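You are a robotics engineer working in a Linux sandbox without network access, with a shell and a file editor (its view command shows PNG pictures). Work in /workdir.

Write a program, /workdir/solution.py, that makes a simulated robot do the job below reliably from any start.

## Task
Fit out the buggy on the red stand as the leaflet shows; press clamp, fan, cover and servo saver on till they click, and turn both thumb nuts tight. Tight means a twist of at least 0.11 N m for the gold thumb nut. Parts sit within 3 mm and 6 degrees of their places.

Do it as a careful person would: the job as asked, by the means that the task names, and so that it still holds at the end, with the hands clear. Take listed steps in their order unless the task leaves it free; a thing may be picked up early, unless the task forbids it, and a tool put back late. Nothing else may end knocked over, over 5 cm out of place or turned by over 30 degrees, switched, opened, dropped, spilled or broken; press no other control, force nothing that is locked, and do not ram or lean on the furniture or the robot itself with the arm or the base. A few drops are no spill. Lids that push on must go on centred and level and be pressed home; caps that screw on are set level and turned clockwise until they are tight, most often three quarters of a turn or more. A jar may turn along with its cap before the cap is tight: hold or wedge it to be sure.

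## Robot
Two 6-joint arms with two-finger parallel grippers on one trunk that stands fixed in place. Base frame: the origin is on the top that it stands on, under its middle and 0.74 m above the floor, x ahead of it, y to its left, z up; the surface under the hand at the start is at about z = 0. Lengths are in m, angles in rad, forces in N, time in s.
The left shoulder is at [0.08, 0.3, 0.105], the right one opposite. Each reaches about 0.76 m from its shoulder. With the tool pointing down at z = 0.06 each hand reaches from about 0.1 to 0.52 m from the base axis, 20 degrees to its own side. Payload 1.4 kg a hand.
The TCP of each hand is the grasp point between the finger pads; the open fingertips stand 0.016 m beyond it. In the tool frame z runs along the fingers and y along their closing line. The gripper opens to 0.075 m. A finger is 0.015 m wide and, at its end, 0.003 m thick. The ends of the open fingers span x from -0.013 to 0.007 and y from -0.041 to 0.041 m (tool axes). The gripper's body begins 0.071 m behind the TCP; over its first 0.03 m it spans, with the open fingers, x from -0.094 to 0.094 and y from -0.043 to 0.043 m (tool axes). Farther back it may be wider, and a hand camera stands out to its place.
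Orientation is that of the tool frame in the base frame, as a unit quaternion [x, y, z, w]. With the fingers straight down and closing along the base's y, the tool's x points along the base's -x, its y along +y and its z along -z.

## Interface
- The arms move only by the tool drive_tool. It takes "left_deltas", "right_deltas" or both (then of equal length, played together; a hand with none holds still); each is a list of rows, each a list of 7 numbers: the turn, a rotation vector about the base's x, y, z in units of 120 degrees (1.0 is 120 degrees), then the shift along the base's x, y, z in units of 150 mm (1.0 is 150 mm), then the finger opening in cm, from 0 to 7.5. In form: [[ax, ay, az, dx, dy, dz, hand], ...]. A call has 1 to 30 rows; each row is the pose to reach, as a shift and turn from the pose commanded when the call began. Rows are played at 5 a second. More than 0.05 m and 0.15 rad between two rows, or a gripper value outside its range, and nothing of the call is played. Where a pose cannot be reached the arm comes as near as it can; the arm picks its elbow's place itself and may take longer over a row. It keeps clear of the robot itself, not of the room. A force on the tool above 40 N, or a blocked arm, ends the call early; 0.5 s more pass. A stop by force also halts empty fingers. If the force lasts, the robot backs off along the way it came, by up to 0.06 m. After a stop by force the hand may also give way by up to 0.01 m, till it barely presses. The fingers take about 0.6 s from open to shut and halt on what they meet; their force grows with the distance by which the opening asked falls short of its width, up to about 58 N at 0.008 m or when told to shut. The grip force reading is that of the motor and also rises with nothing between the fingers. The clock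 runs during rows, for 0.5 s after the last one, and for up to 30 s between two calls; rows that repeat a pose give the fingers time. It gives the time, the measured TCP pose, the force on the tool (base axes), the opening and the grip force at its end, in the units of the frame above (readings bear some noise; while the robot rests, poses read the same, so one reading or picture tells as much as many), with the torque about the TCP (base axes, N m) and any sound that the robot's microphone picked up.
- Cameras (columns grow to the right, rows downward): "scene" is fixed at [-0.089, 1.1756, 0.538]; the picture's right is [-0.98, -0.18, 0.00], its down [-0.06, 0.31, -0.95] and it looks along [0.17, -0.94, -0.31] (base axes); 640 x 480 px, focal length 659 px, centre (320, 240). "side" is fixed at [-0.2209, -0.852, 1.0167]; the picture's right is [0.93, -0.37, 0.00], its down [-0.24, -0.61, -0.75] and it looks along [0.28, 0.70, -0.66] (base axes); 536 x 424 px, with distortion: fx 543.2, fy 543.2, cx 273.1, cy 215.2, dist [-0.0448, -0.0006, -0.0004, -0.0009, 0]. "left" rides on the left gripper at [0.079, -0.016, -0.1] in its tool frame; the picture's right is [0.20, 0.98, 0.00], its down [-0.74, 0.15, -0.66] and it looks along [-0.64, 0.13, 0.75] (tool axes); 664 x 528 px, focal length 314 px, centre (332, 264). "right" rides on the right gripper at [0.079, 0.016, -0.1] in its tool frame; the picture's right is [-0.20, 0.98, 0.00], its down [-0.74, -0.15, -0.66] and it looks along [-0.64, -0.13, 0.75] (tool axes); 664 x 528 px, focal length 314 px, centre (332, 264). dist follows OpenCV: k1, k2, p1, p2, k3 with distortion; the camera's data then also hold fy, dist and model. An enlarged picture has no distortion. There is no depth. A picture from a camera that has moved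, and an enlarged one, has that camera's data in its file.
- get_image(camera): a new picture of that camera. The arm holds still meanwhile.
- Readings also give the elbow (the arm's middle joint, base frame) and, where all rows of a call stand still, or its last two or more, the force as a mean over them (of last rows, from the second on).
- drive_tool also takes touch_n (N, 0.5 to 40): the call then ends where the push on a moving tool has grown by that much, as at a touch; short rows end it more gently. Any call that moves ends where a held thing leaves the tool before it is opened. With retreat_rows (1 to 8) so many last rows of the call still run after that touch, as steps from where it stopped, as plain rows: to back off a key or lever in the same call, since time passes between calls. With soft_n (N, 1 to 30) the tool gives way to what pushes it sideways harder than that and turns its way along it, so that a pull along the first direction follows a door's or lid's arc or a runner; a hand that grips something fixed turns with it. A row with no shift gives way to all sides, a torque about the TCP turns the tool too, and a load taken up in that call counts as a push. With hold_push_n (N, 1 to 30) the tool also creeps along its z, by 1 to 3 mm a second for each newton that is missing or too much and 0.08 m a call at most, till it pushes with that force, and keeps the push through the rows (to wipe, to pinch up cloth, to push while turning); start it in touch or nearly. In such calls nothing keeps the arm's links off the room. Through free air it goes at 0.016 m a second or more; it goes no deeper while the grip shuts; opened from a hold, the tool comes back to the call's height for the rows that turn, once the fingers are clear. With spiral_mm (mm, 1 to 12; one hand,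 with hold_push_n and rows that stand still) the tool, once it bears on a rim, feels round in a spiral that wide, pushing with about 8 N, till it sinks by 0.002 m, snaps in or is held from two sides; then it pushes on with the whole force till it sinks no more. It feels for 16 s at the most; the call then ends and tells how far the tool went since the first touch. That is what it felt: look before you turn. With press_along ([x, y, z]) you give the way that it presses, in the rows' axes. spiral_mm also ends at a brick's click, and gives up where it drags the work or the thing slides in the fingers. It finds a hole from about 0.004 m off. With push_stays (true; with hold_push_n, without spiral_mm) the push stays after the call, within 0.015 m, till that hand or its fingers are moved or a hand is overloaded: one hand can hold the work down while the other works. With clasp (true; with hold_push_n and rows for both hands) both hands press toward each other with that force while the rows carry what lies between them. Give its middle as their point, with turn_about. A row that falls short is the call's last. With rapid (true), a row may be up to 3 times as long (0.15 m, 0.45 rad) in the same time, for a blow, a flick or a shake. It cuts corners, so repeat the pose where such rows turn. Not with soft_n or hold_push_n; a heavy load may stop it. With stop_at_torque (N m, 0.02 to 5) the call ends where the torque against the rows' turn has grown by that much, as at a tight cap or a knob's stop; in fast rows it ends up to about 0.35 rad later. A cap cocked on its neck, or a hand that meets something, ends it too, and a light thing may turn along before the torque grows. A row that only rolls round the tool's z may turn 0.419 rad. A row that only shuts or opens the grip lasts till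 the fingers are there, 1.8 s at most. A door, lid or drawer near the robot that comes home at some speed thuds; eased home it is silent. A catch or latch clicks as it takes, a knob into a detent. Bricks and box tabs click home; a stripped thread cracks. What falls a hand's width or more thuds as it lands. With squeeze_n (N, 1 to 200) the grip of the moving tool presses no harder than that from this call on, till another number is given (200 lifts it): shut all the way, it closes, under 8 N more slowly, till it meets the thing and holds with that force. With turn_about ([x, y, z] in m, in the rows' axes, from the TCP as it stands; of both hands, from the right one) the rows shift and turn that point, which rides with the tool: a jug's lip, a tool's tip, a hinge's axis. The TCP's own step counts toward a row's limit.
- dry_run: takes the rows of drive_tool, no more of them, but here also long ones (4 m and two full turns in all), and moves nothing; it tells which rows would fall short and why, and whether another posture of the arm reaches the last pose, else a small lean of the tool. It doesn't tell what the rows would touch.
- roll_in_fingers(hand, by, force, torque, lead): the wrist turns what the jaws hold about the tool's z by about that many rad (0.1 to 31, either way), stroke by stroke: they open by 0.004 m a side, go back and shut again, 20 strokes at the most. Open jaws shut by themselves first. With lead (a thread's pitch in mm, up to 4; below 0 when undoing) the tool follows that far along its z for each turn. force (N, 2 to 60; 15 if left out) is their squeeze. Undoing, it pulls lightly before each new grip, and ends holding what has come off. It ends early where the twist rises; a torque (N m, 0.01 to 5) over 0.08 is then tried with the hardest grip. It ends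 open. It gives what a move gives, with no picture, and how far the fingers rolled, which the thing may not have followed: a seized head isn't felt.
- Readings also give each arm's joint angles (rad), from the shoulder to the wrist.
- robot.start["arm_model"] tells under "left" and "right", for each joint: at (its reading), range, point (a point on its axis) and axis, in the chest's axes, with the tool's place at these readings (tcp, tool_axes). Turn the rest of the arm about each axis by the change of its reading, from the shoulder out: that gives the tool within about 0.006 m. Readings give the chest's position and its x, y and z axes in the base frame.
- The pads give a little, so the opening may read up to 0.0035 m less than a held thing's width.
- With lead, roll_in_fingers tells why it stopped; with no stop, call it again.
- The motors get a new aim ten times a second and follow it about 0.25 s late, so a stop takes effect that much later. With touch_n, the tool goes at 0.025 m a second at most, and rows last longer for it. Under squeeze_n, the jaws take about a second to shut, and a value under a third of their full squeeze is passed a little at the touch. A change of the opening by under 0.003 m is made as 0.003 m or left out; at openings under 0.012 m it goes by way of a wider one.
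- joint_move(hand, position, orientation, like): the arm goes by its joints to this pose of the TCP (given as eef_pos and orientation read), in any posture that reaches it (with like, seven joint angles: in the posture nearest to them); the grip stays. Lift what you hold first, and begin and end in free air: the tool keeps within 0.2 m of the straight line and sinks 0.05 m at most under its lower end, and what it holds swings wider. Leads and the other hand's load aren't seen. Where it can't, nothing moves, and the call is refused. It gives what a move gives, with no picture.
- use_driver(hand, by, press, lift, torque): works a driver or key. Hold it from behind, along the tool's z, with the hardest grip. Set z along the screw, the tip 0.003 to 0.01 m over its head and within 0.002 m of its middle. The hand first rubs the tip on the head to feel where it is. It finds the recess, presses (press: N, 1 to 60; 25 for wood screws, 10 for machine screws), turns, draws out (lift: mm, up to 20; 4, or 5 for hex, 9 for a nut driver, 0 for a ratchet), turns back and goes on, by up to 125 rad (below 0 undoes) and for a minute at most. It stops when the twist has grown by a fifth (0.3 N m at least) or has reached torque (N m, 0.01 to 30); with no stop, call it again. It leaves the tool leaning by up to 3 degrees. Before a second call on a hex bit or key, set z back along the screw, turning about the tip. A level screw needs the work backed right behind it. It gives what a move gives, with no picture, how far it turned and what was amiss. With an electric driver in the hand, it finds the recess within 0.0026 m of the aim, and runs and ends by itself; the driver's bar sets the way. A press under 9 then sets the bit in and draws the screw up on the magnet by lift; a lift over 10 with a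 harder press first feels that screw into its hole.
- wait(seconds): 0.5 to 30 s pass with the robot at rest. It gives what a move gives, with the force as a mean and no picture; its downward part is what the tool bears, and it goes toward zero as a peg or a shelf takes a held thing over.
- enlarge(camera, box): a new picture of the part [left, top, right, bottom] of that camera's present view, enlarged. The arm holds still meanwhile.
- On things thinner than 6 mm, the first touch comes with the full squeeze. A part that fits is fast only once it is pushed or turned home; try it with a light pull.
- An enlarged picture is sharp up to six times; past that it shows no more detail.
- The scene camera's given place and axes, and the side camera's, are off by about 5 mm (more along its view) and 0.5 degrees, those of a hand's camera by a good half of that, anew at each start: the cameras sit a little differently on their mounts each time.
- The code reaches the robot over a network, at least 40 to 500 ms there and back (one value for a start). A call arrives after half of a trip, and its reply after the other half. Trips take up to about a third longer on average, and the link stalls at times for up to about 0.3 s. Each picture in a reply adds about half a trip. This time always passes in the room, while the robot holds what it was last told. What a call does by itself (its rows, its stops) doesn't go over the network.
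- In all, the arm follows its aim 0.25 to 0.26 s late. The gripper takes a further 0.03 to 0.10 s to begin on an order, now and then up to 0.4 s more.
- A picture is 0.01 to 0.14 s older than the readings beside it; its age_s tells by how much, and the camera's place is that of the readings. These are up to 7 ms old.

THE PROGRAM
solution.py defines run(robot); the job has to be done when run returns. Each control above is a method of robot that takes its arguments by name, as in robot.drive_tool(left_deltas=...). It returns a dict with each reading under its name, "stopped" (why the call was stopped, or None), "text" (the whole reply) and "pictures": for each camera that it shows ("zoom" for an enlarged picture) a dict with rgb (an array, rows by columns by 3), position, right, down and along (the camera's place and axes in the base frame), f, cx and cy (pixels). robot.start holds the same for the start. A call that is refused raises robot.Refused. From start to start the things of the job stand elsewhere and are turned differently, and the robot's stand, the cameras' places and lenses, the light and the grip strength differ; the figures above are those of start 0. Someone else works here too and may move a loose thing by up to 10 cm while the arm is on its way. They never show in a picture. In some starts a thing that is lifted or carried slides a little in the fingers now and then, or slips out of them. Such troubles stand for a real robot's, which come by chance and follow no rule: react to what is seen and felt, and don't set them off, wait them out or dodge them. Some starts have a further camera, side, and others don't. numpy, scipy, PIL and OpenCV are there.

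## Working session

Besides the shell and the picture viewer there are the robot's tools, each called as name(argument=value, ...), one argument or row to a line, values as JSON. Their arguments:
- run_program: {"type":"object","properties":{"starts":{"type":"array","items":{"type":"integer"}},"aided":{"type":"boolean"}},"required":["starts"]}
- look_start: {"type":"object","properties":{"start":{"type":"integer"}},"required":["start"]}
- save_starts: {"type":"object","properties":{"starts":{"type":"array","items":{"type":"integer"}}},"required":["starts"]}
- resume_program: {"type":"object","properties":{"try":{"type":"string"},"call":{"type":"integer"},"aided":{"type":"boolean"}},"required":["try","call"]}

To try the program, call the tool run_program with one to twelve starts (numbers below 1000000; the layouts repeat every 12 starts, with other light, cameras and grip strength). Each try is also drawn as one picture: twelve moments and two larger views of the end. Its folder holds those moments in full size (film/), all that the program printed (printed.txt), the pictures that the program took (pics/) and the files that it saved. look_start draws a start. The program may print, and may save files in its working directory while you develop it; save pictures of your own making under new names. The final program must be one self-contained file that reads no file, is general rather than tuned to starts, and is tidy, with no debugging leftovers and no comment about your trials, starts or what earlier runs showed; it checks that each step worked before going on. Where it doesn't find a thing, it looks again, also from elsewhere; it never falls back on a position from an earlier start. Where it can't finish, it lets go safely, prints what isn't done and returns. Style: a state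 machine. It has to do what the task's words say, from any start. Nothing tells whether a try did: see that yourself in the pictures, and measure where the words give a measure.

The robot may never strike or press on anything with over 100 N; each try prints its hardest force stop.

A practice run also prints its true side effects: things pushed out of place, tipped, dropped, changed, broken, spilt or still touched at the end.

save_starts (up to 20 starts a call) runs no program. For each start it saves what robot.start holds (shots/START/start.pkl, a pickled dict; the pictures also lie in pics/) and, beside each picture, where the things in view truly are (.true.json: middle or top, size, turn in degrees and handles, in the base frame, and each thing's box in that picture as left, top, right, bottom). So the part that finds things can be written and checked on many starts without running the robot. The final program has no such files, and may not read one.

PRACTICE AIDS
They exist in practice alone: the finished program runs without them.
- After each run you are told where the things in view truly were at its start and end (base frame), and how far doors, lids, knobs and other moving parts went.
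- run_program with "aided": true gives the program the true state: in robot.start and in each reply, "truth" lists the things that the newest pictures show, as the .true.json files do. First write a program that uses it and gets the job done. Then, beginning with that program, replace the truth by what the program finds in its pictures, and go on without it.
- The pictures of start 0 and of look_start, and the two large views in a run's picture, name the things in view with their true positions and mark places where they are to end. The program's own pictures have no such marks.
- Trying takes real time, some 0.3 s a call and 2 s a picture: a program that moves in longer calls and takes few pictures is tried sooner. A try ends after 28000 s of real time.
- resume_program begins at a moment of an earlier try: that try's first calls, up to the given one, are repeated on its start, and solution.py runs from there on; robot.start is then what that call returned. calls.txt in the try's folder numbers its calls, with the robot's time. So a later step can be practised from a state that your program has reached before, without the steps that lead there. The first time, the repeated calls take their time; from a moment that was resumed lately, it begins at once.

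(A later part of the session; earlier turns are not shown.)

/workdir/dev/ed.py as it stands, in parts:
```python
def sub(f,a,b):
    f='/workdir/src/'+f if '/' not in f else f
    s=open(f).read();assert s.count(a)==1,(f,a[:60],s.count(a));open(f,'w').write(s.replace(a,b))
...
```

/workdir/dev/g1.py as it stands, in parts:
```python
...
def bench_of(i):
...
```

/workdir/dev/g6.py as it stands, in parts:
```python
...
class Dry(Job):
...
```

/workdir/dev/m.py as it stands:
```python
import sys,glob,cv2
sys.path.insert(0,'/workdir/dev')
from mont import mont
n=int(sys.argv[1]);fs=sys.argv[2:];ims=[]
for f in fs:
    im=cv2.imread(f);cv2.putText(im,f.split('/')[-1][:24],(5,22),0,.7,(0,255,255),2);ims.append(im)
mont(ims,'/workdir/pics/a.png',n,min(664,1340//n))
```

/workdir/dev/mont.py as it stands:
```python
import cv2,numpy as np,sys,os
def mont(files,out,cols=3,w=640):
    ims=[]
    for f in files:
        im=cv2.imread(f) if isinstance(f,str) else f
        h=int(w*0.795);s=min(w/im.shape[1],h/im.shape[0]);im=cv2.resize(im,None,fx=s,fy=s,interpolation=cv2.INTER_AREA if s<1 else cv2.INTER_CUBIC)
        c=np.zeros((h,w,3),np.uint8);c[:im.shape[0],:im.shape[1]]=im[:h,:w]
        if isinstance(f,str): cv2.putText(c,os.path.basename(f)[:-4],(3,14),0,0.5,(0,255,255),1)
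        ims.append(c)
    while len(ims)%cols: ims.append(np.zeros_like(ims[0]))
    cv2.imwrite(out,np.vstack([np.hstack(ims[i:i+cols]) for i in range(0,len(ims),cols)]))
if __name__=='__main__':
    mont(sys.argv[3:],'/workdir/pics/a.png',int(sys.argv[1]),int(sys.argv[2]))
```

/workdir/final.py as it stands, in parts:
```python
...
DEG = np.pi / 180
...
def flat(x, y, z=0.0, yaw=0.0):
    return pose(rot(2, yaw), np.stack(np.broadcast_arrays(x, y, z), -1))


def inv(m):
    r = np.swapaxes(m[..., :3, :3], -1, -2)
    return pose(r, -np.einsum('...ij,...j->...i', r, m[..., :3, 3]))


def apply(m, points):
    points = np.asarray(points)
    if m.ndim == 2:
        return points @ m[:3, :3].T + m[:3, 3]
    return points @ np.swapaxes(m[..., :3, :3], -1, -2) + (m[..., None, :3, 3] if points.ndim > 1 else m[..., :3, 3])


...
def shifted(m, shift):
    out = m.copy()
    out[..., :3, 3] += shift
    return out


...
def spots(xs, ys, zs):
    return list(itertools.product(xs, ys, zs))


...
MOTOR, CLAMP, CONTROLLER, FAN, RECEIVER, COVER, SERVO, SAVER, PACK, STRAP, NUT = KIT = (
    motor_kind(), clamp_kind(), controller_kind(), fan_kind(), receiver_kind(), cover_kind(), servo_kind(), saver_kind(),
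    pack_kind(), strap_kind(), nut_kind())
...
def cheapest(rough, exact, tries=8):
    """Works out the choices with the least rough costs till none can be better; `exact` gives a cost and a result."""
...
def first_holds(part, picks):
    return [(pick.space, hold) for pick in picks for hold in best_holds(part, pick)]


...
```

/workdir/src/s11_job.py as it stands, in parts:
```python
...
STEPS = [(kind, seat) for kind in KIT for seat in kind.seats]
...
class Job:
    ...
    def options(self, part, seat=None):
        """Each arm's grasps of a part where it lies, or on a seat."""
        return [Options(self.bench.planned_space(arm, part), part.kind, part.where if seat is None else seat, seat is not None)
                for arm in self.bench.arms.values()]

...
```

```bash
cd /workdir && sed -n '440,492p' runs/057_start182/calls.txt | tr '\n' ';'; ls runs/057_start182/pics/*.png | tail -42 | sed 's/.*pics.//' | tr '\n' ' '; cat dev/pl.py
```

```text
440 962.9 s enlarge;441 964.6 s drive_tool;442 964.8 s get_image;443 965.1 s enlarge;444 966.4 s drive_tool;445 967.3 s drive_tool;446 968.6 s drive_tool;447 969.9 s drive_tool;448 971.8 s drive_tool;449 974.0 s drive_tool;450 975.5 s drive_tool;451 978.6 s drive_tool;452 979.9 s drive_tool;453 980.8 s drive_tool;454 982.1 s drive_tool;455 984.0 s drive_tool;456 984.2 s get_image;457 984.6 s enlarge;458 996.1 s drive_tool;459 996.3 s enlarge;460 998.0 s drive_tool;461 999.5 s drive_tool;462 1000.8 s drive_tool;463 1001.9 s drive_tool;464 1003.3 s drive_tool;465 1003.5 s enlarge;466 1010.0 s drive_tool;467 1011.0 s joint_move;468 1012.3 s drive_tool;469 1017.3 s drive_tool;470 1017.5 s get_image;471 1017.8 s enlarge;472 1020.9 s drive_tool;473 1021.0 s get_image;474 1021.4 s enlarge;475 1029.9 s drive_tool;476 1030.8 s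 joint_move;477 1031.8 s drive_tool;478 1035.9 s drive_tool;479 1036.1 s get_image;480 1039.3 s drive_tool;481 1039.5 s get_image;482 1046.1 s drive_tool;483 1046.3 s get_image;484 1052.2 s drive_tool;485 1052.4 s get_image;486 1052.7 s enlarge;487 1071.2 s drive_tool;488 1072.1 s joint_move;489 1073.2 s drive_tool;490 1076.7 s drive_tool;491 1076.9 s get_image;492 1077.2 s enlarge;438_zoom.png 440_zoom.png 450_zoom.png 452_left.png 453_zoom.png 472_left.png 473_zoom.png 475_zoom.png 488_zoom.png 490_left.png 491_zoom.png 504_left.png 505_zoom.png 507_zoom.png 513_zoom.png 519_left.png 520_zoom.png 522_left.png 523_zoom.png 528_right.png 530_right.png 532_right.png 534_right.png 535_zoom.png 541_right.png 542_zoom.png 544_right.png 545_zoom.png 547_right.png 548_zoom.png 551_right.png 552_zoom.png 554_right.png 555_zoom.png 557_right.png 558_zoom.png 560_right.png 561_zoom.png 564_right.png 565_zoom.png 567_right.png 568_zoom.png import glob,sys
R=glob.glob(f'/workdir/runs/{sys.argv[1]}')[0];a,b=map(float,sys.argv[2:4])
calls=[l.split() for l in open(R+'/calls.txt')]
pc=[c for c in calls if c[-1] in('get_image','enlarge')]
fs=sorted((f for f in glob.glob(R+'/pics/*.png') if not f.split('/')[-1].startswith('000')),key=lambda f:int(f.split('/')[-1].split('_')[0]))
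for c,f in zip(pc,fs):
    if a<float(c[1])<b: print(c[0],c[1],f.split('/')[-1][:-4],end='; ')
print()
```

View /workdir/runs/057_start182/film.png

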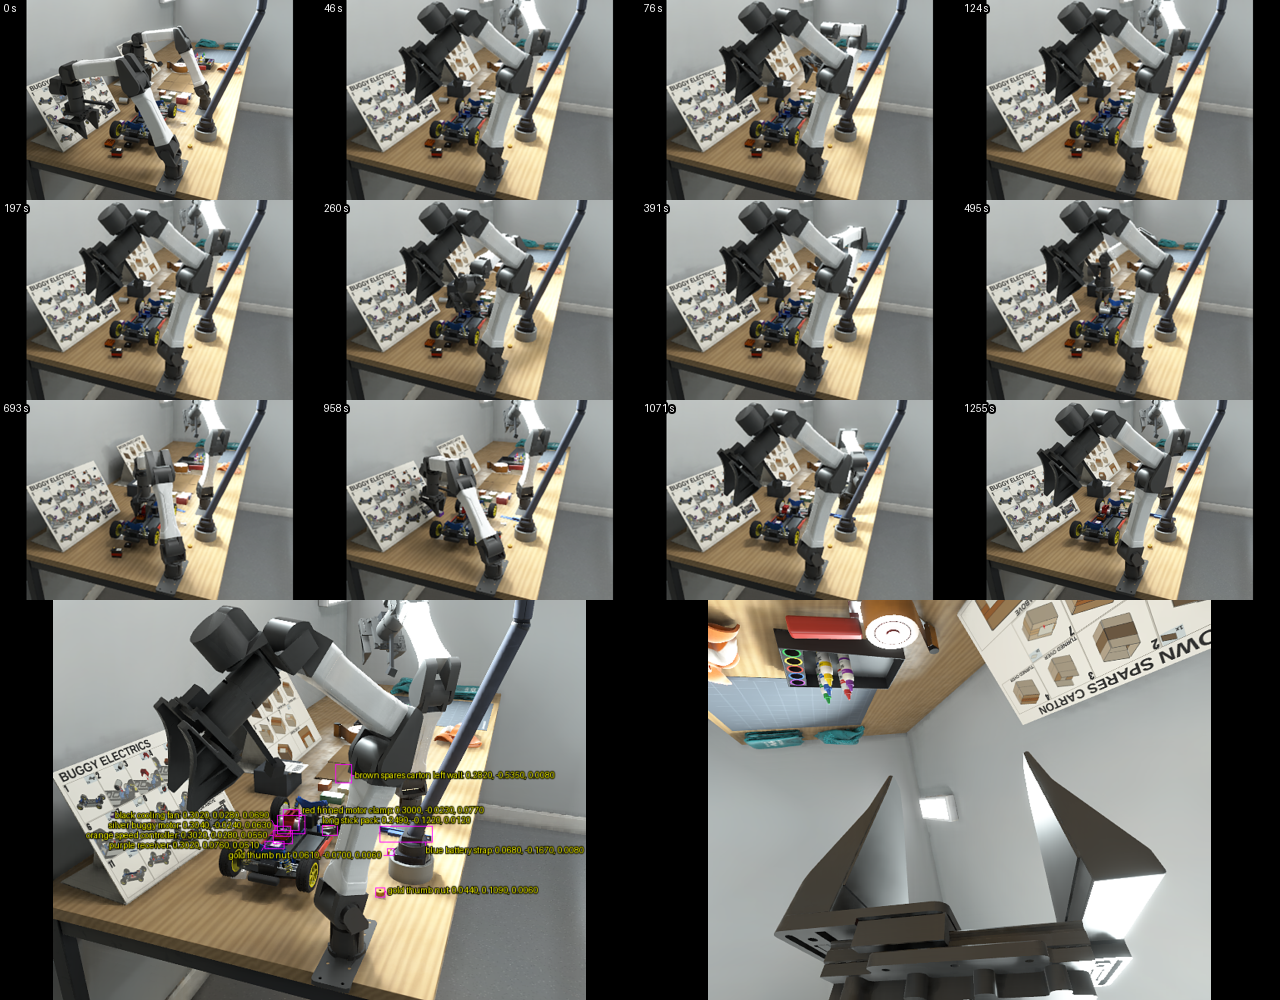

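```bash
cd /workdir && P=runs/057_start182/pics; python dev/m.py 3 $P/513_zoom.png $P/519_left.png $P/534_right.png $P/535_zoom.png $P/541_right.png $P/542_zoom.png
cat > dev/q1.py <<'E'
from g6 import *
b=bench_of(2);B=inv(BB(2))
for p in b.parts: print(p.kind.name,(apply(BB(2),p.middle)*1000).round())
def put(kind,x,y,yaw,n=0):
    p=[p for p in b.parts if p.kind is kind][n];p.where=B@flat(x,y,0,yaw*DEG);p.where=shifted(p.where,(apply(B,np.array([x,y,0]))-p.middle)*(1,1,0));return p
for k,s in STEPS[:5]:
    p=[p for p in b.parts if p.kind is k][0];p.where=p.seat=s
for yaw in (176,86):
    strap=put(STRAP,.068,-.167,yaw)
    j=Dry.__new__(Dry);j.bench=b
    picks=j.options(strap)
    print(yaw,[(np.isfinite(o.costs).sum(),o.costs.min(),cheapest(o.costs,o.hold)[0]) for o in picks])
    print([ (round(h.cost,1),h.arm.hand) for _,h in first_holds(strap,picks)])
E
cd dev && time python q1.py
```

```text
motor [ 508. -198.   18.]
clamp [ 372. -170.   13.]
speed controller [370. 212.  11.]
fan [296. 189.   6.]
receiver [411.  29.   8.]
cover [362. 132.  10.]
servo [305. 271.  20.]
servo saver [120. -69.   8.]
pack [ 249. -122.   12.]
strap [ 235. -237.    7.]
thumb nut [ 61. -70.   6.]
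thumb nut [ 44. 109.   6.]
176 [(np.int64(4), np.float64(2.1567153233548586), inf), (np.int64(6), np.float64(0.8590731943424565), inf)]
[]
86 [(np.int64(2), np.float64(7.649120043808095), inf), (np.int64(0), np.float64(inf), inf)]
[]
real	0m5.434s
user	0m5.520s
sys	0m0.204s
```

View /workdir/pics/a.png

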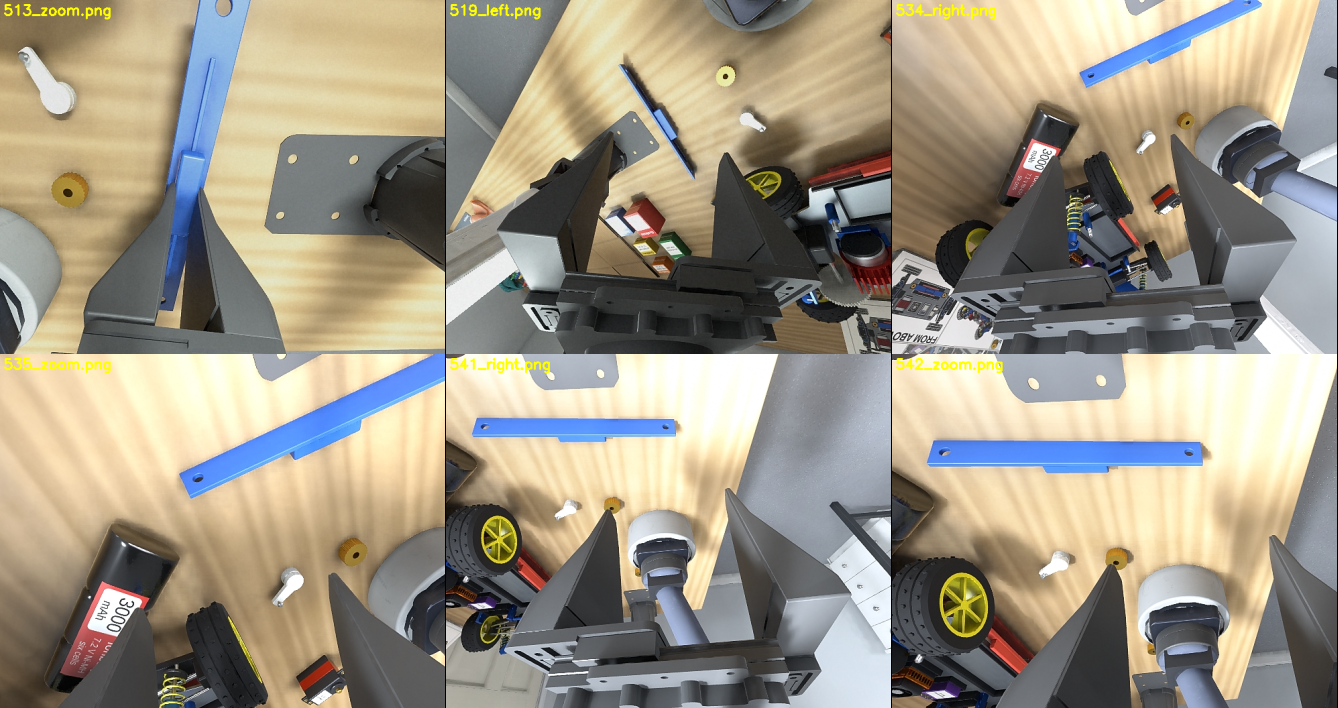

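```bash
cd /workdir && sed -n '95,237p' src/s3_models.py; grep -n "rests" src/*.py | grep -v "^src/s3\|^src/s7\|^src/s10" | cut -c1-170
```

```text
def clamp_kind():
    angles = np.linspace(0, np.pi / 2, 6)
    half = [prism('red', [(r * np.cos(a), 3 + r * np.sin(a)) for r in (18.4, 21.9) for a in pair], 0, -12.9, 12.9)
            for pair in zip(angles, angles[1:])] + [block('red', 25.8, (18.4, 21.9), (0, 3))]
    fins = [block('red', 25.8, (y - 0.8, y + 0.8), (4 + np.sqrt(18.4 ** 2 - y ** 2), 33.7)) for y in range(-15, 16, 5)]
    grips = [(0, 25.8, spots([0], [0], [25])), (90, 43.8, spots((0, -5, 5), [0], (3.5, 6.5)))]
    return Kind('clamp', Shape(mirrored(half, 1) + fins), [(30, -68, 59.5)], grips, 3, 21, 2, button=(0, 0, 33.7),
                sides=[-X, X, Z, Y + 0.21 * Z, -Y + 0.21 * Z], pinches=[(None, 33.7, [(0, 16.5, 16.85)])])


def controller_kind():
    grooves = [block('groove', 29, (k * 3.66 - 1.21, k * 3.66 + 1.21), (19, 19.7)) for k in range(-3, 4)]
    solids = [rounded('black', 34, 34, (0, 11.8), 0.6), block('orange', 34, 34, (11.8, 19.65)), *grooves,
              *tray('orange', 0, 0, 29, 29, (19.65, 22.85), 1.8)]
    grips = [(0, 34, spots([0], (0, -11, 11), (9, 5))), (90, 34, spots((0, -11, 11), [0], (9, 5)))]
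    return Kind('speed controller', Shape(solids, looks=0.991), [(32, -17, DECK)], grips, 4, turns=2, corner=(17, 17),
                weight=0.5, sides=[Z, X, -X, Y, -Y])


def fan_kind():
    shape = Shape([rounded('black', 28, 28, (0, 11.1), 1), disc('white', 2, 9.2, 10.8, 11.15, sides=20)], looks=0.985)
    grips = [(0, 28, spots([0], (0, -9, 9), [6]))]
    return Kind('fan', shape, [(32, -17, DECK + 19.7)], grips, 3.2, turns=4, corner=(14, 14), button=(0, 0, 11),
                base='speed controller', sides=[Z, Y, -Y])


def receiver_kind():
    shape = Shape([rounded('purple', 36, 24, (0, 16), 0.9), block('white', (-16.1, 5), 20.2, (15.5, 16.1)),
                   block('black', (7.5, 15.5), 19, (15.5, 16.1))], looks=0.992)
    grips = [(0, 36, spots([0], (0, -7, 7), (7, 5))), (90, 24, spots((0, -12, 12), [0], (7, 5)))]
    return Kind('receiver', shape, [(32, 31, DECK)], grips, 4, corner=(18, 12), sides=[Z, X, -X, Y, -Y])


def cover_kind():
    grips = [(0, 45.6, spots([0], (0, -11, 11), [7])), (90, 33.6, spots((0, -16, 16), [0], [7]))]
    shape = Shape([rounded('clear', 45.4, 33.4, (0, 19), 1.2)])
    return Kind('cover', shape, [(32, 31, DECK)], grips, 7.5, 16, 2, (-21, -15), (0, 0, 19), sides=[Z, X, -X, Y, -Y])


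def servo_kind():
    solids = [rounded('black', 39.9, 19.8, (0, 34.1), 1.1), block('band', 40, 19.9, (9.5, 21.2)),
              block('black', 54, 17.8, (26.5, 28.1)), block('white', (0, 18.2), 16.3, (34, 34.2)),
              disc('black', 2, 13.2, 34.1, 37.8, (-10.1, 0), 20), disc('gold', 2, 5.7, 37.8, 41, (-10.1, 0), 16)]
    grips = [(90, 20, spots((0, -11, 11), [0], (18, 12)))]
    return Kind('servo', Shape(solids, looks=0.993), [(32, 76, DECK)], grips, 8.6, 25, corner=(20, 10), weight=0.5,
                pinches=[(90, 20, spots((-18, 18), [0], (18, 27))), (0, 54, spots([0], (0, -6, 6), [23]))],
                sides=[Y, -Y, X - 0.28 * Z, -X - 0.28 * Z, Z + 0.27 * X])


def saver_kind():
    arm = prism('white', [(-5.2, 0), (5.2, 0), (3.1, 23.9), (-3.1, 23.9)], 2, 7.9, 11)
    bore = disc('silver', 2, 6, -0.02, 1, sides=16)
    shape = Shape([disc('white', 2, 15, 0, 11, sides=24), arm, bore], [disc('any', 2, 5, 11, 17, (0, 20.5), 10)])
    grips = [(heading, 15, spots([0], [0], (3, 5))) for heading in (0, -20, 20)]
    pinches = [(heading, 15, spots([0], [0], [4])) for heading in (-38, 38)] + [(0, 7.5, spots([0], [17], [5]))]
    pinches += [(90 - 10 * s, 31.6, [(x * s, 8.4 + 0.18 * x, z)]) for s in (-1, 1) for x, z in ((3.6, 8), (0.5, 9.8))]
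    return Kind('servo saver', shape, [(22, 76, DECK + 38)], grips, 3.5, button=(0, 0, 11), base='servo', pinches=pinches,
                sides=[X + 0.18 * Y, -X + 0.18 * Y, Z])


def pack_kind():
    section = [(s * (11.7 + 12 * np.cos(a)), 12 + 12 * np.sin(a)) for a in np.linspace(-1, 1, 9) * np.pi / 2 for s in (1, -1)]
    shape = Shape([prism('black', section, 1, -66.3, 66.3), block('label', 31, (-47.3, 36.3), (23.5, 24.1)),
                   block('white', 24.9, (-1.5, 33.8), (23.5, 24.15))])
    grips = [(0, 47, spots([0], (0, -12, 12, -24, 24), [9]))]
    return Kind('pack', shape, [(-36, 0, DECK)], grips, 7, corner=(0, 67.5), weight=3,
                pinches=[(0, 47, spots([0], (-36, 36, -47, 47, -58, 58), [9]))])


def strap_kind():
    shape = Shape([block('blue', 20, 178, (0, 2.4)), block('blue', 11.4, 43.3, (2.4, 13.1))],
                  [block('blue', 2.5, 126, (2.4, 4))] + [disc('any', 2, 8, 0, 2.45, (0, y), 12) for y in (-80, 80)])
    return Kind('strap', shape, [(-36, 0, 67)], [(0, 11.5, spots([0], (0, -13, 13), [6]))], 11, turns=2)


def nut_kind():
    rough = [disc('any', 2, 6, 11.6, 12.05, sides=12), disc('any', 2, 12, 0, 1.8, sides=12)]
    shape = Shape([disc('gold', 2, 20, 1.8, 12, sides=24)], rough, 0.992)
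    return Kind('thumb nut', shape, [(-36, -80, 70), (-36, 80, 70)], [(0, 20, spots([0], [0], (4, 6)))], 8, turns=24, drop=4.5,
                sides=[Z, Y, -Y])


MOTOR, CLAMP, CONTROLLER, FAN, RECEIVER, COVER, SERVO, SAVER, PACK, STRAP, NUT = KIT = (
    motor_kind(), clamp_kind(), controller_kind(), fan_kind(), receiver_kind(), cover_kind(), servo_kind(), saver_kind(),
    pack_kind(), strap_kind(), nut_kind())

# ----------------------------------------------------------------------------------------------------------------------
# The robot's own shape
# ----------------------------------------------------------------------------------------------------------------------
MAST = Shape([], [disc('any', 2, 104, 0, 40), disc('any', 2, 76, 40, 75), rod('any', (0, 0, 50), (-172, 0, 555), 44)])
ARM_FOOT = Shape([], [block('any', 74, 202, (0, 40)), disc('any', 2, 76, 0, 130)])
KEEP_OUT = [(Shape([], [block('any', 78, 204, (0, 65)), disc('any', 2, 76, 0, 130)]), flat(*arm_base(hand)[:2]))
            for hand in HANDS]
KEEP_OUT.append((Shape([], [disc('any', 2, 102, 0, 56), disc('any', 2, 72, 56, 93), rod('any', (0, 0, 50), (-172, 0, 555), 64)]),
                 np.eye(4)))
SHOULDER = np.array([[13, 0, 0, 54]]) * MM
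FINGERTIP = 0.016
FINGER_SECTIONS = ((16, -5, 6, 0, 3.1), (-10.6, -29.9, 6.3, 1.3, 7.7), (-53.4, -64.8, 6.8, 3.3, 25.2), (-60, -90, 6.9, 3.6, 25.2))


def finger_solids(gap):
    """One finger in the tool's frame; each section gives z, the span in x and the span outward from the closing plane."""
    rings = [[(x, gap / 2 + y, z) for x in (back, front) for y in (inner, outer)]
             for z, back, front, inner, outer in FINGER_SECTIONS]
    return [('hand', np.array(a + b)) for a, b in zip(rings, rings[1:])]


@functools.lru_cache(maxsize=40)
def hand_shape(gap):
    """The gripper as its camera sees it, with the fingers `gap` mm apart."""
    body = [block('any', (-94, 9), gap + 50, (-71, -60.1)), block('any', (-94, 9), 90, (-95, -71))]
    return Shape(mirrored(finger_solids(gap), 1), body)


def beads(start, end, radius):
    """Spheres (x, y, z, radius) along a line, from mm to m."""
    count = int(norm(np.subtract(end, start)) / radius) + 2
    return np.c_[np.linspace(start, end, count), np.full(count, radius)] * MM


def finger_points():
    finger = Shape(finger_solids(0) + [block('hand', (-94, 9), (0, 25), (-71, -60))])
    fine, coarse = finger.surface(3 * MM)[0], finger.surface(9 * MM)[0]
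    points = np.vstack([fine[fine[:, 2] > -0.004], coarse[coarse[:, 2] <= -0.004], finger.corners])
    return points[np.unique(np.rint(points / (2 * MM)), axis=0, return_index=True)[1]]


FINGER_POINTS = finger_points()
FINGER_EDGES = np.vstack([np.linspace(*np.split(corners, 2), 3).reshape(-1, 3) for _, corners in finger_solids(0)]) * MM
LINK_SPHERES = (
    (1, beads((0, 0, 40), (0, 0, 264), 38)),
    (2, np.vstack([beads((0, 0, 0), (-55, 0, 30), 46), beads((-60, 0, 60), (-60, 0, 245), 37)])),
    (3, np.vstack([beads((0, 0, 0), (0, 0, 74), 42), beads((-40, 0, 74), (-62, 0, 74), 42)])),
    (5, beads((0, 0, 20), (0, 0, 62), 32)),
)


@functools.cache
def palm_spheres(hand):
    rows = [beads((-82, y, -84), (-3, y, -84), 15) for y in (-32, -11, 11, 32)]
    y = -16 * SIDE[hand]
    return np.vstack(rows + [beads((-15, y, -124), (66, y, -116), 11), beads((82, y, -106), (86, y, -108), 19)])
src/s11_job.py:117:            bearable = WORST_HOLD + 4 * (len(part.rests) > 1) + 0.25 * len(self.raked_from)
src/s4_vision.py:137:    """Coloured points on a shape as it rests on the table. Pictures should show these colours, and wood round them."""
src/s9_handling.py:313:        """Sets the part on its studs at an (x, y, yaw); gives the one at which it rests, and how far above their tops."""
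```

```bash
cd /workdir && grep -n "def fit_lying" -A32 src/s8_sighting.py; grep -n "def turn_round" -A32 src/s8_sighting.py; grep -n "def fit_load" -A22 src/s8_sighting.py; cat dev/tum.py
```

```text
141:def fit_lying(bench, sight, part):
142-    """Fits a part that is about to be taken. The strap is so long that one of its ends may have come to lie on something."""
143-    fits, where = [fit_part(bench, sight, part, TABLE_SPREAD, 0.05)], part.where
144-    if part.kind is STRAP and part.middle[2] < 0.04 and fits[0].score < 0.9:
145-        for slope in np.radians([-9, -4.5, 4.5, 9]):
146-            part.where = resting(STRAP, where) @ pose(rot(0, slope), Z * STRAP.shape.high[1] * abs(slope))
147-            fits.append(fit_part(bench, sight, part, [0.006, 0.006, 0.002, 0.015, 0.015, 0.1], 0.05))
148-    part.where = where
149-    return max(fits, key=lambda fit: fit.score + 0.07 * (fit is fits[0]))
150-
151-
152-def upper_face(bench, sight, part, lines):
153-    """The log brightness along some level lines, given from the middle of a part, as far as they show clearly and whole."""
154-    view, points = sight.views[-1], apply(inv(sight.camera), part.middle + lines)
155-    others = sight.seen([thing for thing in bench.things(part) if thing[0].exact])
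156-    pixels, depths = view.project(points), cast(others, unit(points.reshape(-1, 3)))[0].reshape(points.shape[:2])
157-    shown = ((depths > norm(points)) & view.inside(pixels, 2)).all(1) & (unit(sight.camera[:3, 3] - part.middle)[2] > 0.45)
158-    return np.log(view.sample(pixels).sum(-1) + 30)[shown]
159-
160-
161-def shows_collar(bench, sight, part):
162-    """Whether the upper face of a nut shows the collar that belongs underneath; None where too little of it is in view."""
163-    spokes = rot(2, np.arange(24) * 15 * DEG)[:, None, :, 0] * np.arange(4.6, 8.3, 0.25)[:, None] * MM
164-    brightness = upper_face(bench, sight, part, spokes + Z * 0.0052)
165-    if len(brightness) < 12:
166-        return None
167-    bends = np.abs(brightness[:, 4:] + brightness[:, :-4] - 2 * brightness[:, 2:-2]).max(1)
168-    note('collar', np.percentile(bends, [25, 50, 75]))  # DEV
169-    return bool(np.percentile(bends, 70) > 0.2)
170-
171-
172-def shows_struts(bench, sight, part):
173-    """Whether the upper face of a fan is darker in the middle than in its corners, as when the bright hub is underneath."""
183:def turn_round(bench, sight, part, fit):
184-    """Checks a fitted part against the pose in which it looks the most alike; tells whether it had to be given that one."""
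185-    kind, where, middle = part.kind, part.where, pose(p=part.kind.shape.middle)
186-    if kind in (NUT, FAN) and abs(where[2, 2]) > 0.9 and fit.score > 0.5:
187-        if (shows_collar if kind is NUT else shows_struts)(bench, sight, part) == (where[2, 2] > 0):
188-            part.where = where @ middle @ pose(rot(0, np.pi)) @ inv(middle)
189-    elif kind in (MOTOR, CONTROLLER, RECEIVER, SERVO, PACK) and fit.points > 100:
190-        part.where = where @ middle @ flat(0, 0, 0, np.pi / kind.turns) @ inv(middle)
191-        other = fit_part(bench, sight, part, TABLE_SPREAD, 0.03)
192-        better = other.score > fit.score + 0.08 and other.points > 0.7 * fit.points
193-        part.where = resting(kind, sight.camera @ other.where) if better else where
194-    part.where is where or note('turned round', kind.name, fit.score)  # DEV
195-    return part.where is not where
196-
197-
198-def fit_placed(bench, sight, part, seat):
199-    """Fits a part that has been let go on its seat. It may also lie on the rim, with one side or with all."""
200-    kind, fits = part.kind, []
201-    rises = [pose(turn(np.cross(side, Z) * kind.rim / (2 * side @ side)), Z * kind.rim / 2) for side in sides(kind)]
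202-    for off in [np.eye(4), pose(p=Z * (kind.drop if kind is NUT else kind.rim))] + rises:
203-        part.where = seat @ off
204-        fits.append(fit_part(bench, sight, part, [0.002] * 3 + [0.02, 0.02, 0.06], 0.03 * bool(fits), True))
205-        if fits[0].score > 0.93:
206-            break
207-    fit = max(fits, key=lambda fit: fit.score + 0.03 * (fit is fits[0]))
208-    part.where = sight.camera @ fit.where
209-    return fit
210-
211-
212-def sides(kind):
213-    """The middles of those sides of a part that can get caught on a rim."""
214-    axes = {MOTOR: [X], PACK: [Y], STRAP: [Y], SAVER: [], NUT: []}.get(kind, [X, Y])
215-    return [sign * axis * (kind.shape.high - kind.shape.low) / 2 for axis in axes for sign in (-1, 1)]
227:def fit_load(bench, sight):
228-    """Fits the part in the hand. The fingers centre it and square it up along their closing line, but it may have slid."""
229-    arm, view, shape = sight.arm, sight.views[-1], sight.arm.load.kind.shape
230-    others = sight.seen([thing for thing in bench.things(arm.load) if thing[0].exact])
231-    spin, down = 0.1 if arm.load.kind is SAVER else 0.015, unit(-sight.tool[2, :3] * (1, 0, 1))
232-
233-    def fitted(slide, tilt, looseness, yaw=0):
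234-        held = pose(p=TIP + slide * down) @ pose(rot(1, tilt)) @ pose(p=-TIP) @ arm.held @ flat(0, 0, 0, yaw * DEG)
235-        spread = [0.002 * looseness, 0.0004, 0.001 * looseness, 0.012, 0.04 * looseness, spin]
236-        prior = covariance_in(inv(held) @ pose(p=TIP), spread)
237-        return Fit([view], shape, inv(arm.mount) @ held, prior, others, (view.f * 0.02, 8, 5), shaded=True)
238-
239-    fits = {yaw: fitted(0, 0, 1, yaw) for yaw in (0,) + SAVER_SPINS * (arm.load.kind is SAVER)}
240-    yaw = max(fits, key=lambda yaw: fits[yaw].score + 0.04 * (yaw == 0))
241-    fit = fits[yaw]
242-    if fit.score < 0.75:
243-        tried = [(slide * MM, 0) for slide in (4, 8, 12, 16)] + [(0, tilt * DEG) for tilt in (-25, -12, 12, 25)]
244-        other = max((fitted(*guess, 2.5, spun) for guess in tried for spun in {0, yaw}), key=lambda fit: fit.score)
245-        fit = other if other.score > fit.score + 0.1 else fit
246-    note('load', arm.load.kind.name, fit.score, fit.points, (arm.mount @ fit.where - arm.held)[:3, 3] * 1000, turn_of((arm.mount @ fit.where @ inv(arm.held))[:3, :3]) / DEG); show(fit, 'l')  # DEV
247-    return fit
"""practice: parts are let fall askew on purpose, and have to be set upright again"""
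from r import *
class Tumbler(Aided):
    marks=();todo=None;kinds=None;active=None;count=0
    def choose(s):
        if s.todo is None:
            s.todo=list(s.kinds or [k for k in KIT if len(k.rests)>1]);s.rnd=np.random.default_rng(start_no())
            if not s.kinds: s.rnd.shuffle(s.todo);s.todo=[NUT,COVER]+[k for k in s.todo if k not in (NUT,COVER)][:s.many]
            checkpoint(devlog.LINK,(s.__dict__,'choose'),'tumble')
        if s.active:
            s.count+=1
            if not s.loose(s.active) or s.active in s.finder.missing(): return s.search if s.rounds<4 else s.next
            p=s.loose(s.active)[-1];note('BELIEF',p.kind.name,-p.where[2,:3],p.middle*1000);versus(p,p.where)
            if s.count>6: note('RESULT stuck',p.kind.name);return s.next
            if p.where[2,2]>.9:
                s.look_for(p);note('RESULT',p.kind.name,'after',s.count,[(t['centre'],t.get('tilt')) for t in devlog.LINK.truth if kind_of(t) is p.kind]);return s.next
            move=next_move(s.bench,p,s.options(p),s.seat_options(p))[1]
            if move is None or move[1].seated: note('RESULT no move / direct',move);return s.next
            return s.begin(p,move)
        return s.next
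    def next(s):
        s.active=None;s.count=s.setbacks=s.rounds=0
        for a in s.bench.arms.values(): a.take_heart()
        if not s.todo: return None
        k=s.todo.pop(0)
        if not s.loose(k): return s.next
        b=s.bench;p=s.loose(k)[-1];s.wanted=[k];s.step=[x[0] for x in STEPS].index(k);tools=grasps(k)[0];g=table_grid(.025);g=g[openness_costs(b,g,p)<.3]
        lean=np.arccos(np.clip(-(p.where@tools)[:,2,2],-1,1))/DEG;want=42
        c=sorted([(o.costs[i]+abs(lean[i]-want)/8+s.rnd.random(),n,i,o) for n,o in enumerate(s.options(p)) for i in np.nonzero(o.costs<5)[0]],key=lambda x:x[0])
        for _,_,i,o in c[:8]:
            h=o.hold(i)[1]
            if not h or h.cost>6: continue
            a=h.arm;sp=b.planned_space(a,p);sp.gap=min(OPEN,h.width+.014);l=np.arctan2(-h.tool[2,0],-h.tool[2,2]);n=600
            to=(-np.sign(l) if abs(l)>.2 else s.rnd.choice([-1,1],n))*(s.rnd.uniform(-8,8,n)+s.rnd.uniform(62,90))*DEG
            T=pose(rot(2,s.rnd.uniform(0,6.3,n))@h.tool[:3,:3]@rot(1,l-to),g[s.rnd.integers(len(g),size=n)]+Z*s.rnd.uniform(.04,.09,(n,1)))
            q,m=a.solve(T);ok=np.nonzero((m>.1)&(sp.all(q)>.015))[0]
            if len(ok):
                j=ok[T[ok,2,3].argmin()];s.part,s.holds,s.hand,s.active=p,(h,h),Hand(b,a),k
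                s.hand.grab(p,h);s.hand.lift(h);b.travel(a,q[j]);note('SPILL',k.name,'turned',np.arccos(s.hand.where[2,2])/DEG,'from',s.hand.where[:3,3]*1000)
                a.set_grip(sp.gap);devlog.LINK.call('wait',seconds=1.5);s.holds=(types.SimpleNamespace(width=1,gap=sp.gap),h);raise Trouble('spilt')
        note('RESULT cannot spill',k.name);return s.next
def tumble(robot,path=None,kinds=None,many=4,limit=1500):
    Tumbler.kinds=kinds;Tumbler.many=many;go_on(robot,path,cls=Tumbler,limit=limit,troubles=40)
```

```bash
cd /workdir && sed -n '48,93p' src/s3_models.py; grep -n "^class Pattern" -A75 src/s4_vision.py; sed -n 1,75p dev/r.py | cut -c1-220
```

```text
# ----------------------------------------------------------------------------------------------------------------------
# The kit. A part's frame has the buggy's axes once the part is seated, and its origin in the underside.
# ----------------------------------------------------------------------------------------------------------------------
class Kind:
    """A sort of part.

    seats: where its origin belongs. base: the kind that it sits on. turns: how often it looks the same in a full turn.
    grips: for each way to pinch it, the heading of the closing line, the width and the spots where the fingertips may end.
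    pinches: more such ways, which serve only to move it about on the table. With no heading, the line runs along its z.
    entry: how far above its seat it comes level with anything that may stop it.
    rim: how far above its seat it rests where it has missed its tray, stud or cradle.
    corner: the corner of its underside, where it goes into a tray; negative where it goes over one, 0 where it is round.
    button: where it is pressed till it clicks. weight: in N.
    sides: which of its directions may point down when it has fallen over.
    drop: how far above its seat it is let go, where the fingers have no room further down.
    """

    def __init__(self, name, shape, seats, grips, rim, entry=None, turns=1, corner=None, button=None, base=None,
                 sides=(), weight=0.2, drop=0, pinches=()):
        self.name, self.shape, self.turns, self.base, self.weight = name, shape, turns, base, weight
        self.seats = [pose(p=np.array(seat) * MM) for seat in seats]
        self.rests = np.array([np.eye(4)] + [lying_on(shape, unit(np.array(side))) for side in sides])
        self.grips, self.pinches = [[(heading, width * MM, np.array(places) * MM) for heading, width, places in ways]
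                                    for ways in (grips, pinches)]
        self.rim, self.entry, self.drop = rim * MM, (entry or rim) * MM, drop * MM
        self.button, self.corner = [None if v is None else np.array(v) * MM for v in (button, corner)]
        self.alike = flat(0, 0, 0, np.arange(turns) * 2 * np.pi / turns)


def lying_on(shape, side):
    r = turn(unit(np.cross(Z, side) + 1e-9 * X) * np.arccos(-side[2]))
    return pose(r, np.r_[-r[:2] @ shape.middle, -(np.vstack(shape.solids[:shape.exact]) @ r[2]).min()])


def spots(xs, ys, zs):
    return list(itertools.product(xs, ys, zs))


def motor_kind():
    axis = (0, 18)
    solids = [chamfered('silver', 0, 35.8, -24.1, 25.8, 1.2, axis), chamfered('black', 0, 33.1, -27.2, -23, 1.1, axis),
              disc('silver', 0, 11.5, 25.8, 28.5, axis, 16), disc('gold', 0, 12, 31.2, 36.8, axis, 16)]
    shape = Shape(solids, [disc('any', 0, 3, 28.5, 31.2, axis, 8)])
    return Kind('motor', shape, [(29, -68, 44.5)], [(90, 36, spots((0, -10, 10, -19, 20), [0], [13]))], 9, 23,
                weight=1.6, drop=2.5, sides=[-X])
136:class Pattern:
137-    """Coloured points on a shape as it rests on the table. Pictures should show these colours, and wood round them."""
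138-
139-    def __init__(self, shape, rest, turns=1):
140-        points, normals, colours = shape.surface(np.clip(shape.radius / 7, 3 * MM, 12 * MM))
141-        self.rest = shifted(rest, -apply(rest, shape.middle) * (1, 1, 0))
142-        points, normals, corners = apply(self.rest, points), normals @ rest[:3, :3].T, apply(self.rest, shape.corners)
143-        chances = (normals[:, 2] + 0.5).clip(0) * (colours != COLOUR_NAMES.index('any')) / np.bincount(colours)[colours] ** 0.7
144-        shown = np.random.default_rng(0).choice(len(points), min(300, np.count_nonzero(chances)), False, chances / chances.sum())
145-        self.points, self.normals, self.bits = np.float32(points[shown]), np.float32(normals[shown]), 1 << colours[shown]
146-        self.hull = np.float32(corners[np.unique((corners @ ball('any', 1, 0)[1].T).argmax(0))])
147-        self.middle, self.reach = apply(self.rest, shape.middle), norm(corners - corners.mean(0)).max()
148-        self.yaws = np.arange(24 // turns if abs(rest[2, 2]) > 0.99 else 24) * 15 * DEG
149-
150-    def scores(self, places, records, count=None):
151-        """How well pictures show the shape at some places (x, y, yaw), from 0 to 1."""
152-        poses, middles = flat(places[:, 0], places[:, 1], 0, places[:, 2]), places * (1, 1, 0) + self.middle
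153-        tally = Tally(len(places))
154-        shown = np.array([record.inside(record.project(apply(inv(record.camera), middles)), -0.2 * record.f)
155-                          * record.detail(middles) for record in records])
156-        for record, detail in zip(records, shown):
157-            near = np.nonzero(detail > 0.12 * shown.max(0))[0]
158-            local = np.float32(inv(record.camera) @ poses[near])
159-            eyes = np.float32(inv(local)[:, :3, 3] - self.middle)
160-            corners = record.project(apply(local, self.hull))
161-            outmost = np.take_along_axis(corners, (corners @ COMPASS.T).argmax(1)[..., None], 1)
162-            border = (COMPASS + np.roll(COMPASS, 1, 0)) * (0.0025 * record.f / norm(eyes))[:, None, None]
163-            ring = (outmost + np.roll(outmost, 1, 1)) / 2 + border
164-            tally.add(near, detail[near], record.at(record.project(apply(local, self.points[:count]))),
165-                      self.bits[:count], np.maximum(unit(eyes) @ self.normals[:count].T, 0), record.at(ring))
166-        return tally.scores()
167-
168-    def likely(self, points, records):
169-        """Those points of the table where a patch of the shape's size and colours, or of its bright ones, shows clearly."""
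170-        bits = np.bitwise_or.reduce(self.bits)
171-        tallies = {wanted: Tally(len(points)) for wanted in (bits, bits & ~(colour_bit('black') | colour_bit('white')))}
172-        for record in records:
173-            seen = apply(inv(record.camera), points + 0.7 * self.middle)
174-            pixels = record.project(seen)[:, None]
175-            ring = record.at(pixels + COMPASS[::2] * (self.reach * record.f / norm(seen))[:, None, None])
176-            for wanted, tally in tallies.items():
177-                tally.add(slice(None), record.detail(points), record.at(pixels), wanted, np.ones((1, 1)), ring)
178-        chosen = [np.argsort(-scores)[:min(count, np.count_nonzero(scores > least))]
179-                  for scores, count, least in zip(map(Tally.scores, tallies.values()), (200, 50), (0.15, 0.05))]
180-        return points[np.union1d(chosen[0], chosen[-1])]
181-
182-    def best(self, points, records, count):
183-        """The best few spots for the shape near some points of the table, each in several turns: scores and poses."""
184-        places = np.column_stack([np.repeat(points[:, :2], len(self.yaws), 0), np.tile(self.yaws, len(points))])
185-        scores = np.concatenate([self.scores(some, records, 70) for some in np.array_split(places, len(places) // 4000 + 1)])
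186-        random, found, step = np.random.default_rng(0), [], 0.003 + self.reach / 20
187-        for _ in range(count):
188-            if scores.max(initial=0) < 0.05:
189-                break
190-            near = norm(places[:, :2] - places[scores.argmax(), :2]) < 0.6 * self.reach
191-            sectors = np.rint(wrap(places[:, 2] - places[scores.argmax(), 2]) / (60 * DEG)) % 6
192-            tried = places[[np.argmax((scores + 1) * near * (sectors == sector)) for sector in np.unique(sectors)]]
193-            scores[near] = 0
194-            points = self.points[:20] + tried[0] * (1, 1, 0)
195-            telling = sorted(records, key=lambda record: -record.shows(points))[:8]
196-            for spread in np.array([1, 0.8, 0.6, 0.4, 0.3, 0.2])[:, None] * (step, step, 0.13):
197-                tried = tried[:, None] + random.normal(size=(30, 3)) * spread * np.linspace(0, 1.3, 30)[:, None]
198-                rated = self.scores(tried.reshape(-1, 3), telling).reshape(len(tried), -1)
199-                tried = tried[np.arange(len(tried)), rated.argmax(1)]
200-            found += zip(rated.max(1), flat(tried[:, 0], tried[:, 1], 0, tried[:, 2]) @ self.rest)
201-        return found
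202-
203-
204-BACKDROP = 0.5
205-
206-
207-class Tally:
208-    """Sums up, over pictures, how much of a shape has the right colours and how much round it is wood.
209-
210-    Gold may mirror a lamp, so glare tells neither for it nor against it.
211-    """
"""experiment runner: logging link, checkpoints, aided survey"""
import zlib,sys,os,pickle,time,copyreg,glob,traceback
sys.path[:0]=['/workdir/src','/workdir/dev']
import devlog
from s10_finder import *
from devtruth import *
from f1 import BB
from x import true_parts
np.set_printoptions(precision=4,suppress=True,linewidth=170)
def kind_named(n): return next(k for k in KIT if k.name==n)
copyreg.pickle(Kind,lambda k:(kind_named,(k.name,)))
def rebuild(c,d):
    o=c.__new__(c);o.__dict__.update(d);return o
copyreg.pickle(Table,lambda t:(rebuild,(Table,{k:v for k,v in vars(t).items() if k!='clutter'})))
def unzipped(d):
    d=dict(d);d['colours']=np.frombuffer(zlib.decompress(d['colours']),np.int32).reshape(d['size'][::-1]);return rebuild(Record,d)
copyreg.pickle(Record,lambda r:(unzipped,({**vars(r),'colours':zlib.compress(r.colours.tobytes(),1)},)))
copyreg.pickle(type(BUGGY),lambda x:(the_buggy,()))
def the_buggy(): return BUGGY
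def start_no(): return int(os.getcwd().split('start')[-1])
def nolink(): return None
class LogLink(Link):
    limit=1500
    def __init__(s,robot,n=0):
        super().__init__(robot);s.start=start_no();s.log=[None]*n;s.seen={};s.truth=None;s.chassis=BB(start_no());s.take(robot.start)
        devlog.LINK=s;devlog.F=open('out.txt','w');devlog.T0=time.time()
    def __reduce__(s): return nolink,()
    def take(s,r):
        if r.get('truth'):
            s.truth=r['truth']
            for t in s.truth:
                if kind_of(t): s.seen[t['name'],tuple(t['centre']) if 'gold' in t['name'] else 0]=t
                if t['name']=='buggy chassis': s.chassis=flat(*t['centre'][:2],0,(t['yaw']+90)*DEG)@flat(0,-.009)
    def call(s,name,**k):
        if time.time()-devlog.T0>s.limit: raise TimeoutError('dev limit')
        t=time.time();r=super().call(name,**k);s.take(r)
        s.log.append(dict(n=len(s.log)+1,name=name,args=k,r={a:b for a,b in r.items() if a!='pictures'},dt=time.time()-t))
        if r.get('heard') or r.get('stopped'): note('   HEARD',r.get('heard'),r.get('stopped'))
        if 'out of reach' in r['text']: note('   REACH',r['text'].split('as far as the arm can')[1].split('\n')[0])
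        return r
    def save(s): pickle.dump(s.log,open('log.pkl','wb'))
def checkpoint(L,state,tag=''):
    L.call('wait',seconds=.5);pickle.dump(state,open(f'ck{len(L.log)}.pkl','wb'));note('CHECKPOINT',tag)
def restore(robot,path):
    n=int(path.split('ck')[-1]);L=LogLink(robot,n);b=pickle.load(open(glob.glob('/workdir/runs/'+path.replace('/','*/')+'.pkl')[0],'rb'))
    for a in getattr(b,'bench',b).arms.values(): a.link=L
    return L,b
def opts(b,p,where,seated=False): return [Options(b.planned_space(a,p),p.kind,where,seated) for a in b.arms.values()]
def lean(h): return round(np.degrees(np.arccos(min(1,-h.tool[2,2]))))
from s11_job import *
class Aided(Job):
    stop=None;marks=('choose','seat')
    def attempt(s,state):
        n=state.__name__
        s.troubles-=n=='recover'
        if n=='give_up' or s.troubles<0 or n=='search' and s.rounds>6 or s.stop and s.stop(s,n): checkpoint(devlog.LINK,(s.__dict__,n),f'{n} {s.step}');return None
        if n in s.marks and not getattr(s,'resumed',0): checkpoint(devlog.LINK,(s.__dict__,n),f'{n} {s.step}')
        s.resumed=0;return super().attempt(state)
def mend(job):
    """attributes that older checkpoints lack"""
    for k,v in dict(link=devlog.LINK,placed=False,clicks=0,rakings=0,wanted=[MOTOR],stuck=None,pushed=None,trouble=None,unsurveyed=None,raked_from=[]).items(): job.__dict__.setdefault(k,v)
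    for a in job.bench.arms.values(): a.__dict__.setdefault('failures',[]);a.__dict__.setdefault('shyness',.005)
    if getattr(job,'finder',None): job.finder.__dict__.setdefault('fallen',set())
    for p in job.bench.parts: p.__dict__.setdefault('detours',0);p.__dict__.setdefault('confirmed',False)
    if isinstance(job.bench.buggy,list): job.bench.buggy=np.eye(4)
    t=job.bench.table;t.__dict__.setdefault('shaves',np.zeros(t.bare.shape,int))
    if not hasattr(t,'beyond'): t.beyond=np.zeros_like(t.bare);t.trim();t.lean_back()
def go_on(robot,path=None,stop=None,cls=Aided,step=None,limit=1500,troubles=6,profile=False):
    """runs the job from a checkpoint ('013/ck45') or from the start"""
    if path:
        n=int(path.split('ck')[-1]);L=LogLink(robot,n);D=pickle.load(open(glob.glob('/workdir/runs/'+path.replace('/','*/')+'.pkl')[0],'rb'))
        if isinstance(D,Bench): job=cls.__new__(cls);job.bench=D;job.step=job.setbacks=0;name='choose'
        else: job=cls.__new__(cls);job.__dict__.update(D[0] if isinstance(D[0],dict) else D[0].__dict__);name=D[1]
        for a in job.bench.arms.values(): a.link=L
        job.resumed=1;mend(job);job.link=L
```

```bash
cd /workdir && cp -r src bak/src_057b && cat > /tmp/e.py <<'E'
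import sys;sys.path.insert(0,'/workdir/dev')
from ed import sub
sub('s3_models',"""[(0, 11.5, spots([0], (0, -13, 13), [6]))], 11, turns=2)""","""[(0, 11.5, spots([0], (0, -13, 13), [6]))], 11, turns=2,
                sides=[X + 0.4 * Z, -X + 0.4 * Z], pinches=[(90, 43.3, spots([0], [0], [5]))])""")
E
cat dev/ed.py; python /tmp/e.py; grep -n "STRAP" src/s[4-9]*.py src/s1[01]*.py | cut -c1-190
```

```text
def sub(f,a,b):
    f='/workdir/src/'+f if '/' not in f else f
    s=open(f).read();assert s.count(a)==1,(f,a[:60],s.count(a));open(f,'w').write(s.replace(a,b))
def cut(f,a,b,new):
    """replaces from a up to (not including) b; b=None: to the end"""
    f='/workdir/src/'+f if '/' not in f else f
    s=open(f).read();assert s.count(a)==1,(f,a[:60],s.count(a));i=s.index(a);j=len(s) if b is None else s.index(b,i+1);open(f,'w').write(s[:i]+new+s[j:])
src/s7_grasps.py:128:    return pose(r, place - r @ TIP + Z * 0.0055 * np.abs(np.sin(tilts))[:, None] * (kind is STRAP)).reshape(-1, 4, 4)
src/s7_grasps.py:499:    obstacles = [thing for thing in bench.things(part) if thing[0] is not STRAP.shape]
src/s7_grasps.py:500:    points, middle, rake = apply(part.where, skin(part.kind)), part.middle * (1, 1, 0), skin(STRAP)[::3]
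src/s7_grasps.py:543:        self.grasp, self.width = grasps(STRAP)[0][index], grasps(STRAP)[1][index]
src/s7_grasps.py:546:        way_cost, self.loaded_way = way_out(space, self.tool, self.width, apply(inv(self.grasp), skin(STRAP)))
src/s7_grasps.py:555:        self.space, self.kind, self.pushed, self.holds = space, STRAP, pushed, {}
src/s7_grasps.py:556:        self.choices = [(start @ variant, shift, cost) for start, shift, cost in choices for variant in STRAP.alike]
src/s7_grasps.py:558:        tools, _, grasp_costs, _ = grasps(STRAP)
src/s8_sighting.py:133:    if search and part.kind in (STRAP, PACK):
src/s8_sighting.py:144:    if part.kind is STRAP and part.middle[2] < 0.04 and fits[0].score < 0.9:
src/s8_sighting.py:146:            part.where = resting(STRAP, where) @ pose(rot(0, slope), Z * STRAP.shape.high[1] * abs(slope))
src/s8_sighting.py:214:    axes = {MOTOR: [X], PACK: [Y], STRAP: [Y], SAVER: [], NUT: []}.get(kind, [X, Y])
src/s9_handling.py:93:            if kind is STRAP and arm.gap > 0.017:
src/s9_handling.py:114:        if kind in (PACK, STRAP):
src/s9_handling.py:196:        sight = arm.look([None, zoom_on(arm, corners_round(STRAP, self.where))])
src/s9_handling.py:246:        way_in = {MOTOR: self.lay_in, CLAMP: self.clip_on, SAVER: self.slip_on, STRAP: self.slip_on, NUT: self.slip_on}
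src/s9_handling.py:285:        guesses = self.bench.random.standard_t(5, (700, 3)) * (0.0013, 0.0013, 0.004 * (kind is STRAP))
src/s9_handling.py:289:            return np.exp(-(norm((guesses - aim) * (1, 1, 0.08 * (kind is STRAP))) / 0.0011) ** 2)
src/s9_handling.py:306:                return kind is not STRAP or self.sink(seat, 0) < 0.003
src/s11_job.py:112:        self.wanted = [NUT, STRAP] if kind is STRAP else [kind]
src/s11_job.py:115:        for part in sum(map(self.loose, self.wanted), [])[:None if kind is STRAP else 1]:
src/s11_job.py:119:            if hard and part.kind is not STRAP and not self.fitted(STRAP) and self.rakings < MOST_RAKINGS:
src/s11_job.py:120:                self.stuck, self.wanted = part, self.wanted + [STRAP]
src/s11_job.py:121:                return self.free if self.loose(STRAP) else self.search
src/s11_job.py:131:        stuck, strap = self.stuck, self.loose(STRAP)[0]Traceback (most recent call last):
  File "/tmp/e.py", line 3, in <module>
    sub('s3_models',"""[(0, 11.5, spots([0], (0, -13, 13), [6]))], 11, turns=2)""","""[(0, 11.5, spots([0], (0, -13, 13), [6]))], 11, turns=2,
    ~~~^^^^^^^^^^^^^^^^^^^^^^^^^^^^^^^^^^^^^^^^^^^^^^^^^^^^^^^^^^^^^^^^^^^^^^^^^^^^^^^^^^^^^^^^^^^^^^^^^^^^^^^^^^^^^^^^^^^^^^^^^^^^^^^^^^^^^^^
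                    sides=[X + 0.4 * Z, -X + 0.4 * Z], pinches=[(90, 43.3, spots([0], [0], [5]))])""")
                    ^^^^^^^^^^^^^^^^^^^^^^^^^^^^^^^^^^^^^^^^^^^^^^^^^^^^^^^^^^^^^^^^^^^^^^^^^^^^^^^^^^
  File "/workdir/dev/ed.py", line 3, in sub
    s=open(f).read();assert s.count(a)==1,(f,a[:60],s.count(a));open(f,'w').write(s.replace(a,b))
      ~~~~^^^
FileNotFoundError: [Errno 2] No such file or directory: '/workdir/src/s3_models'
```

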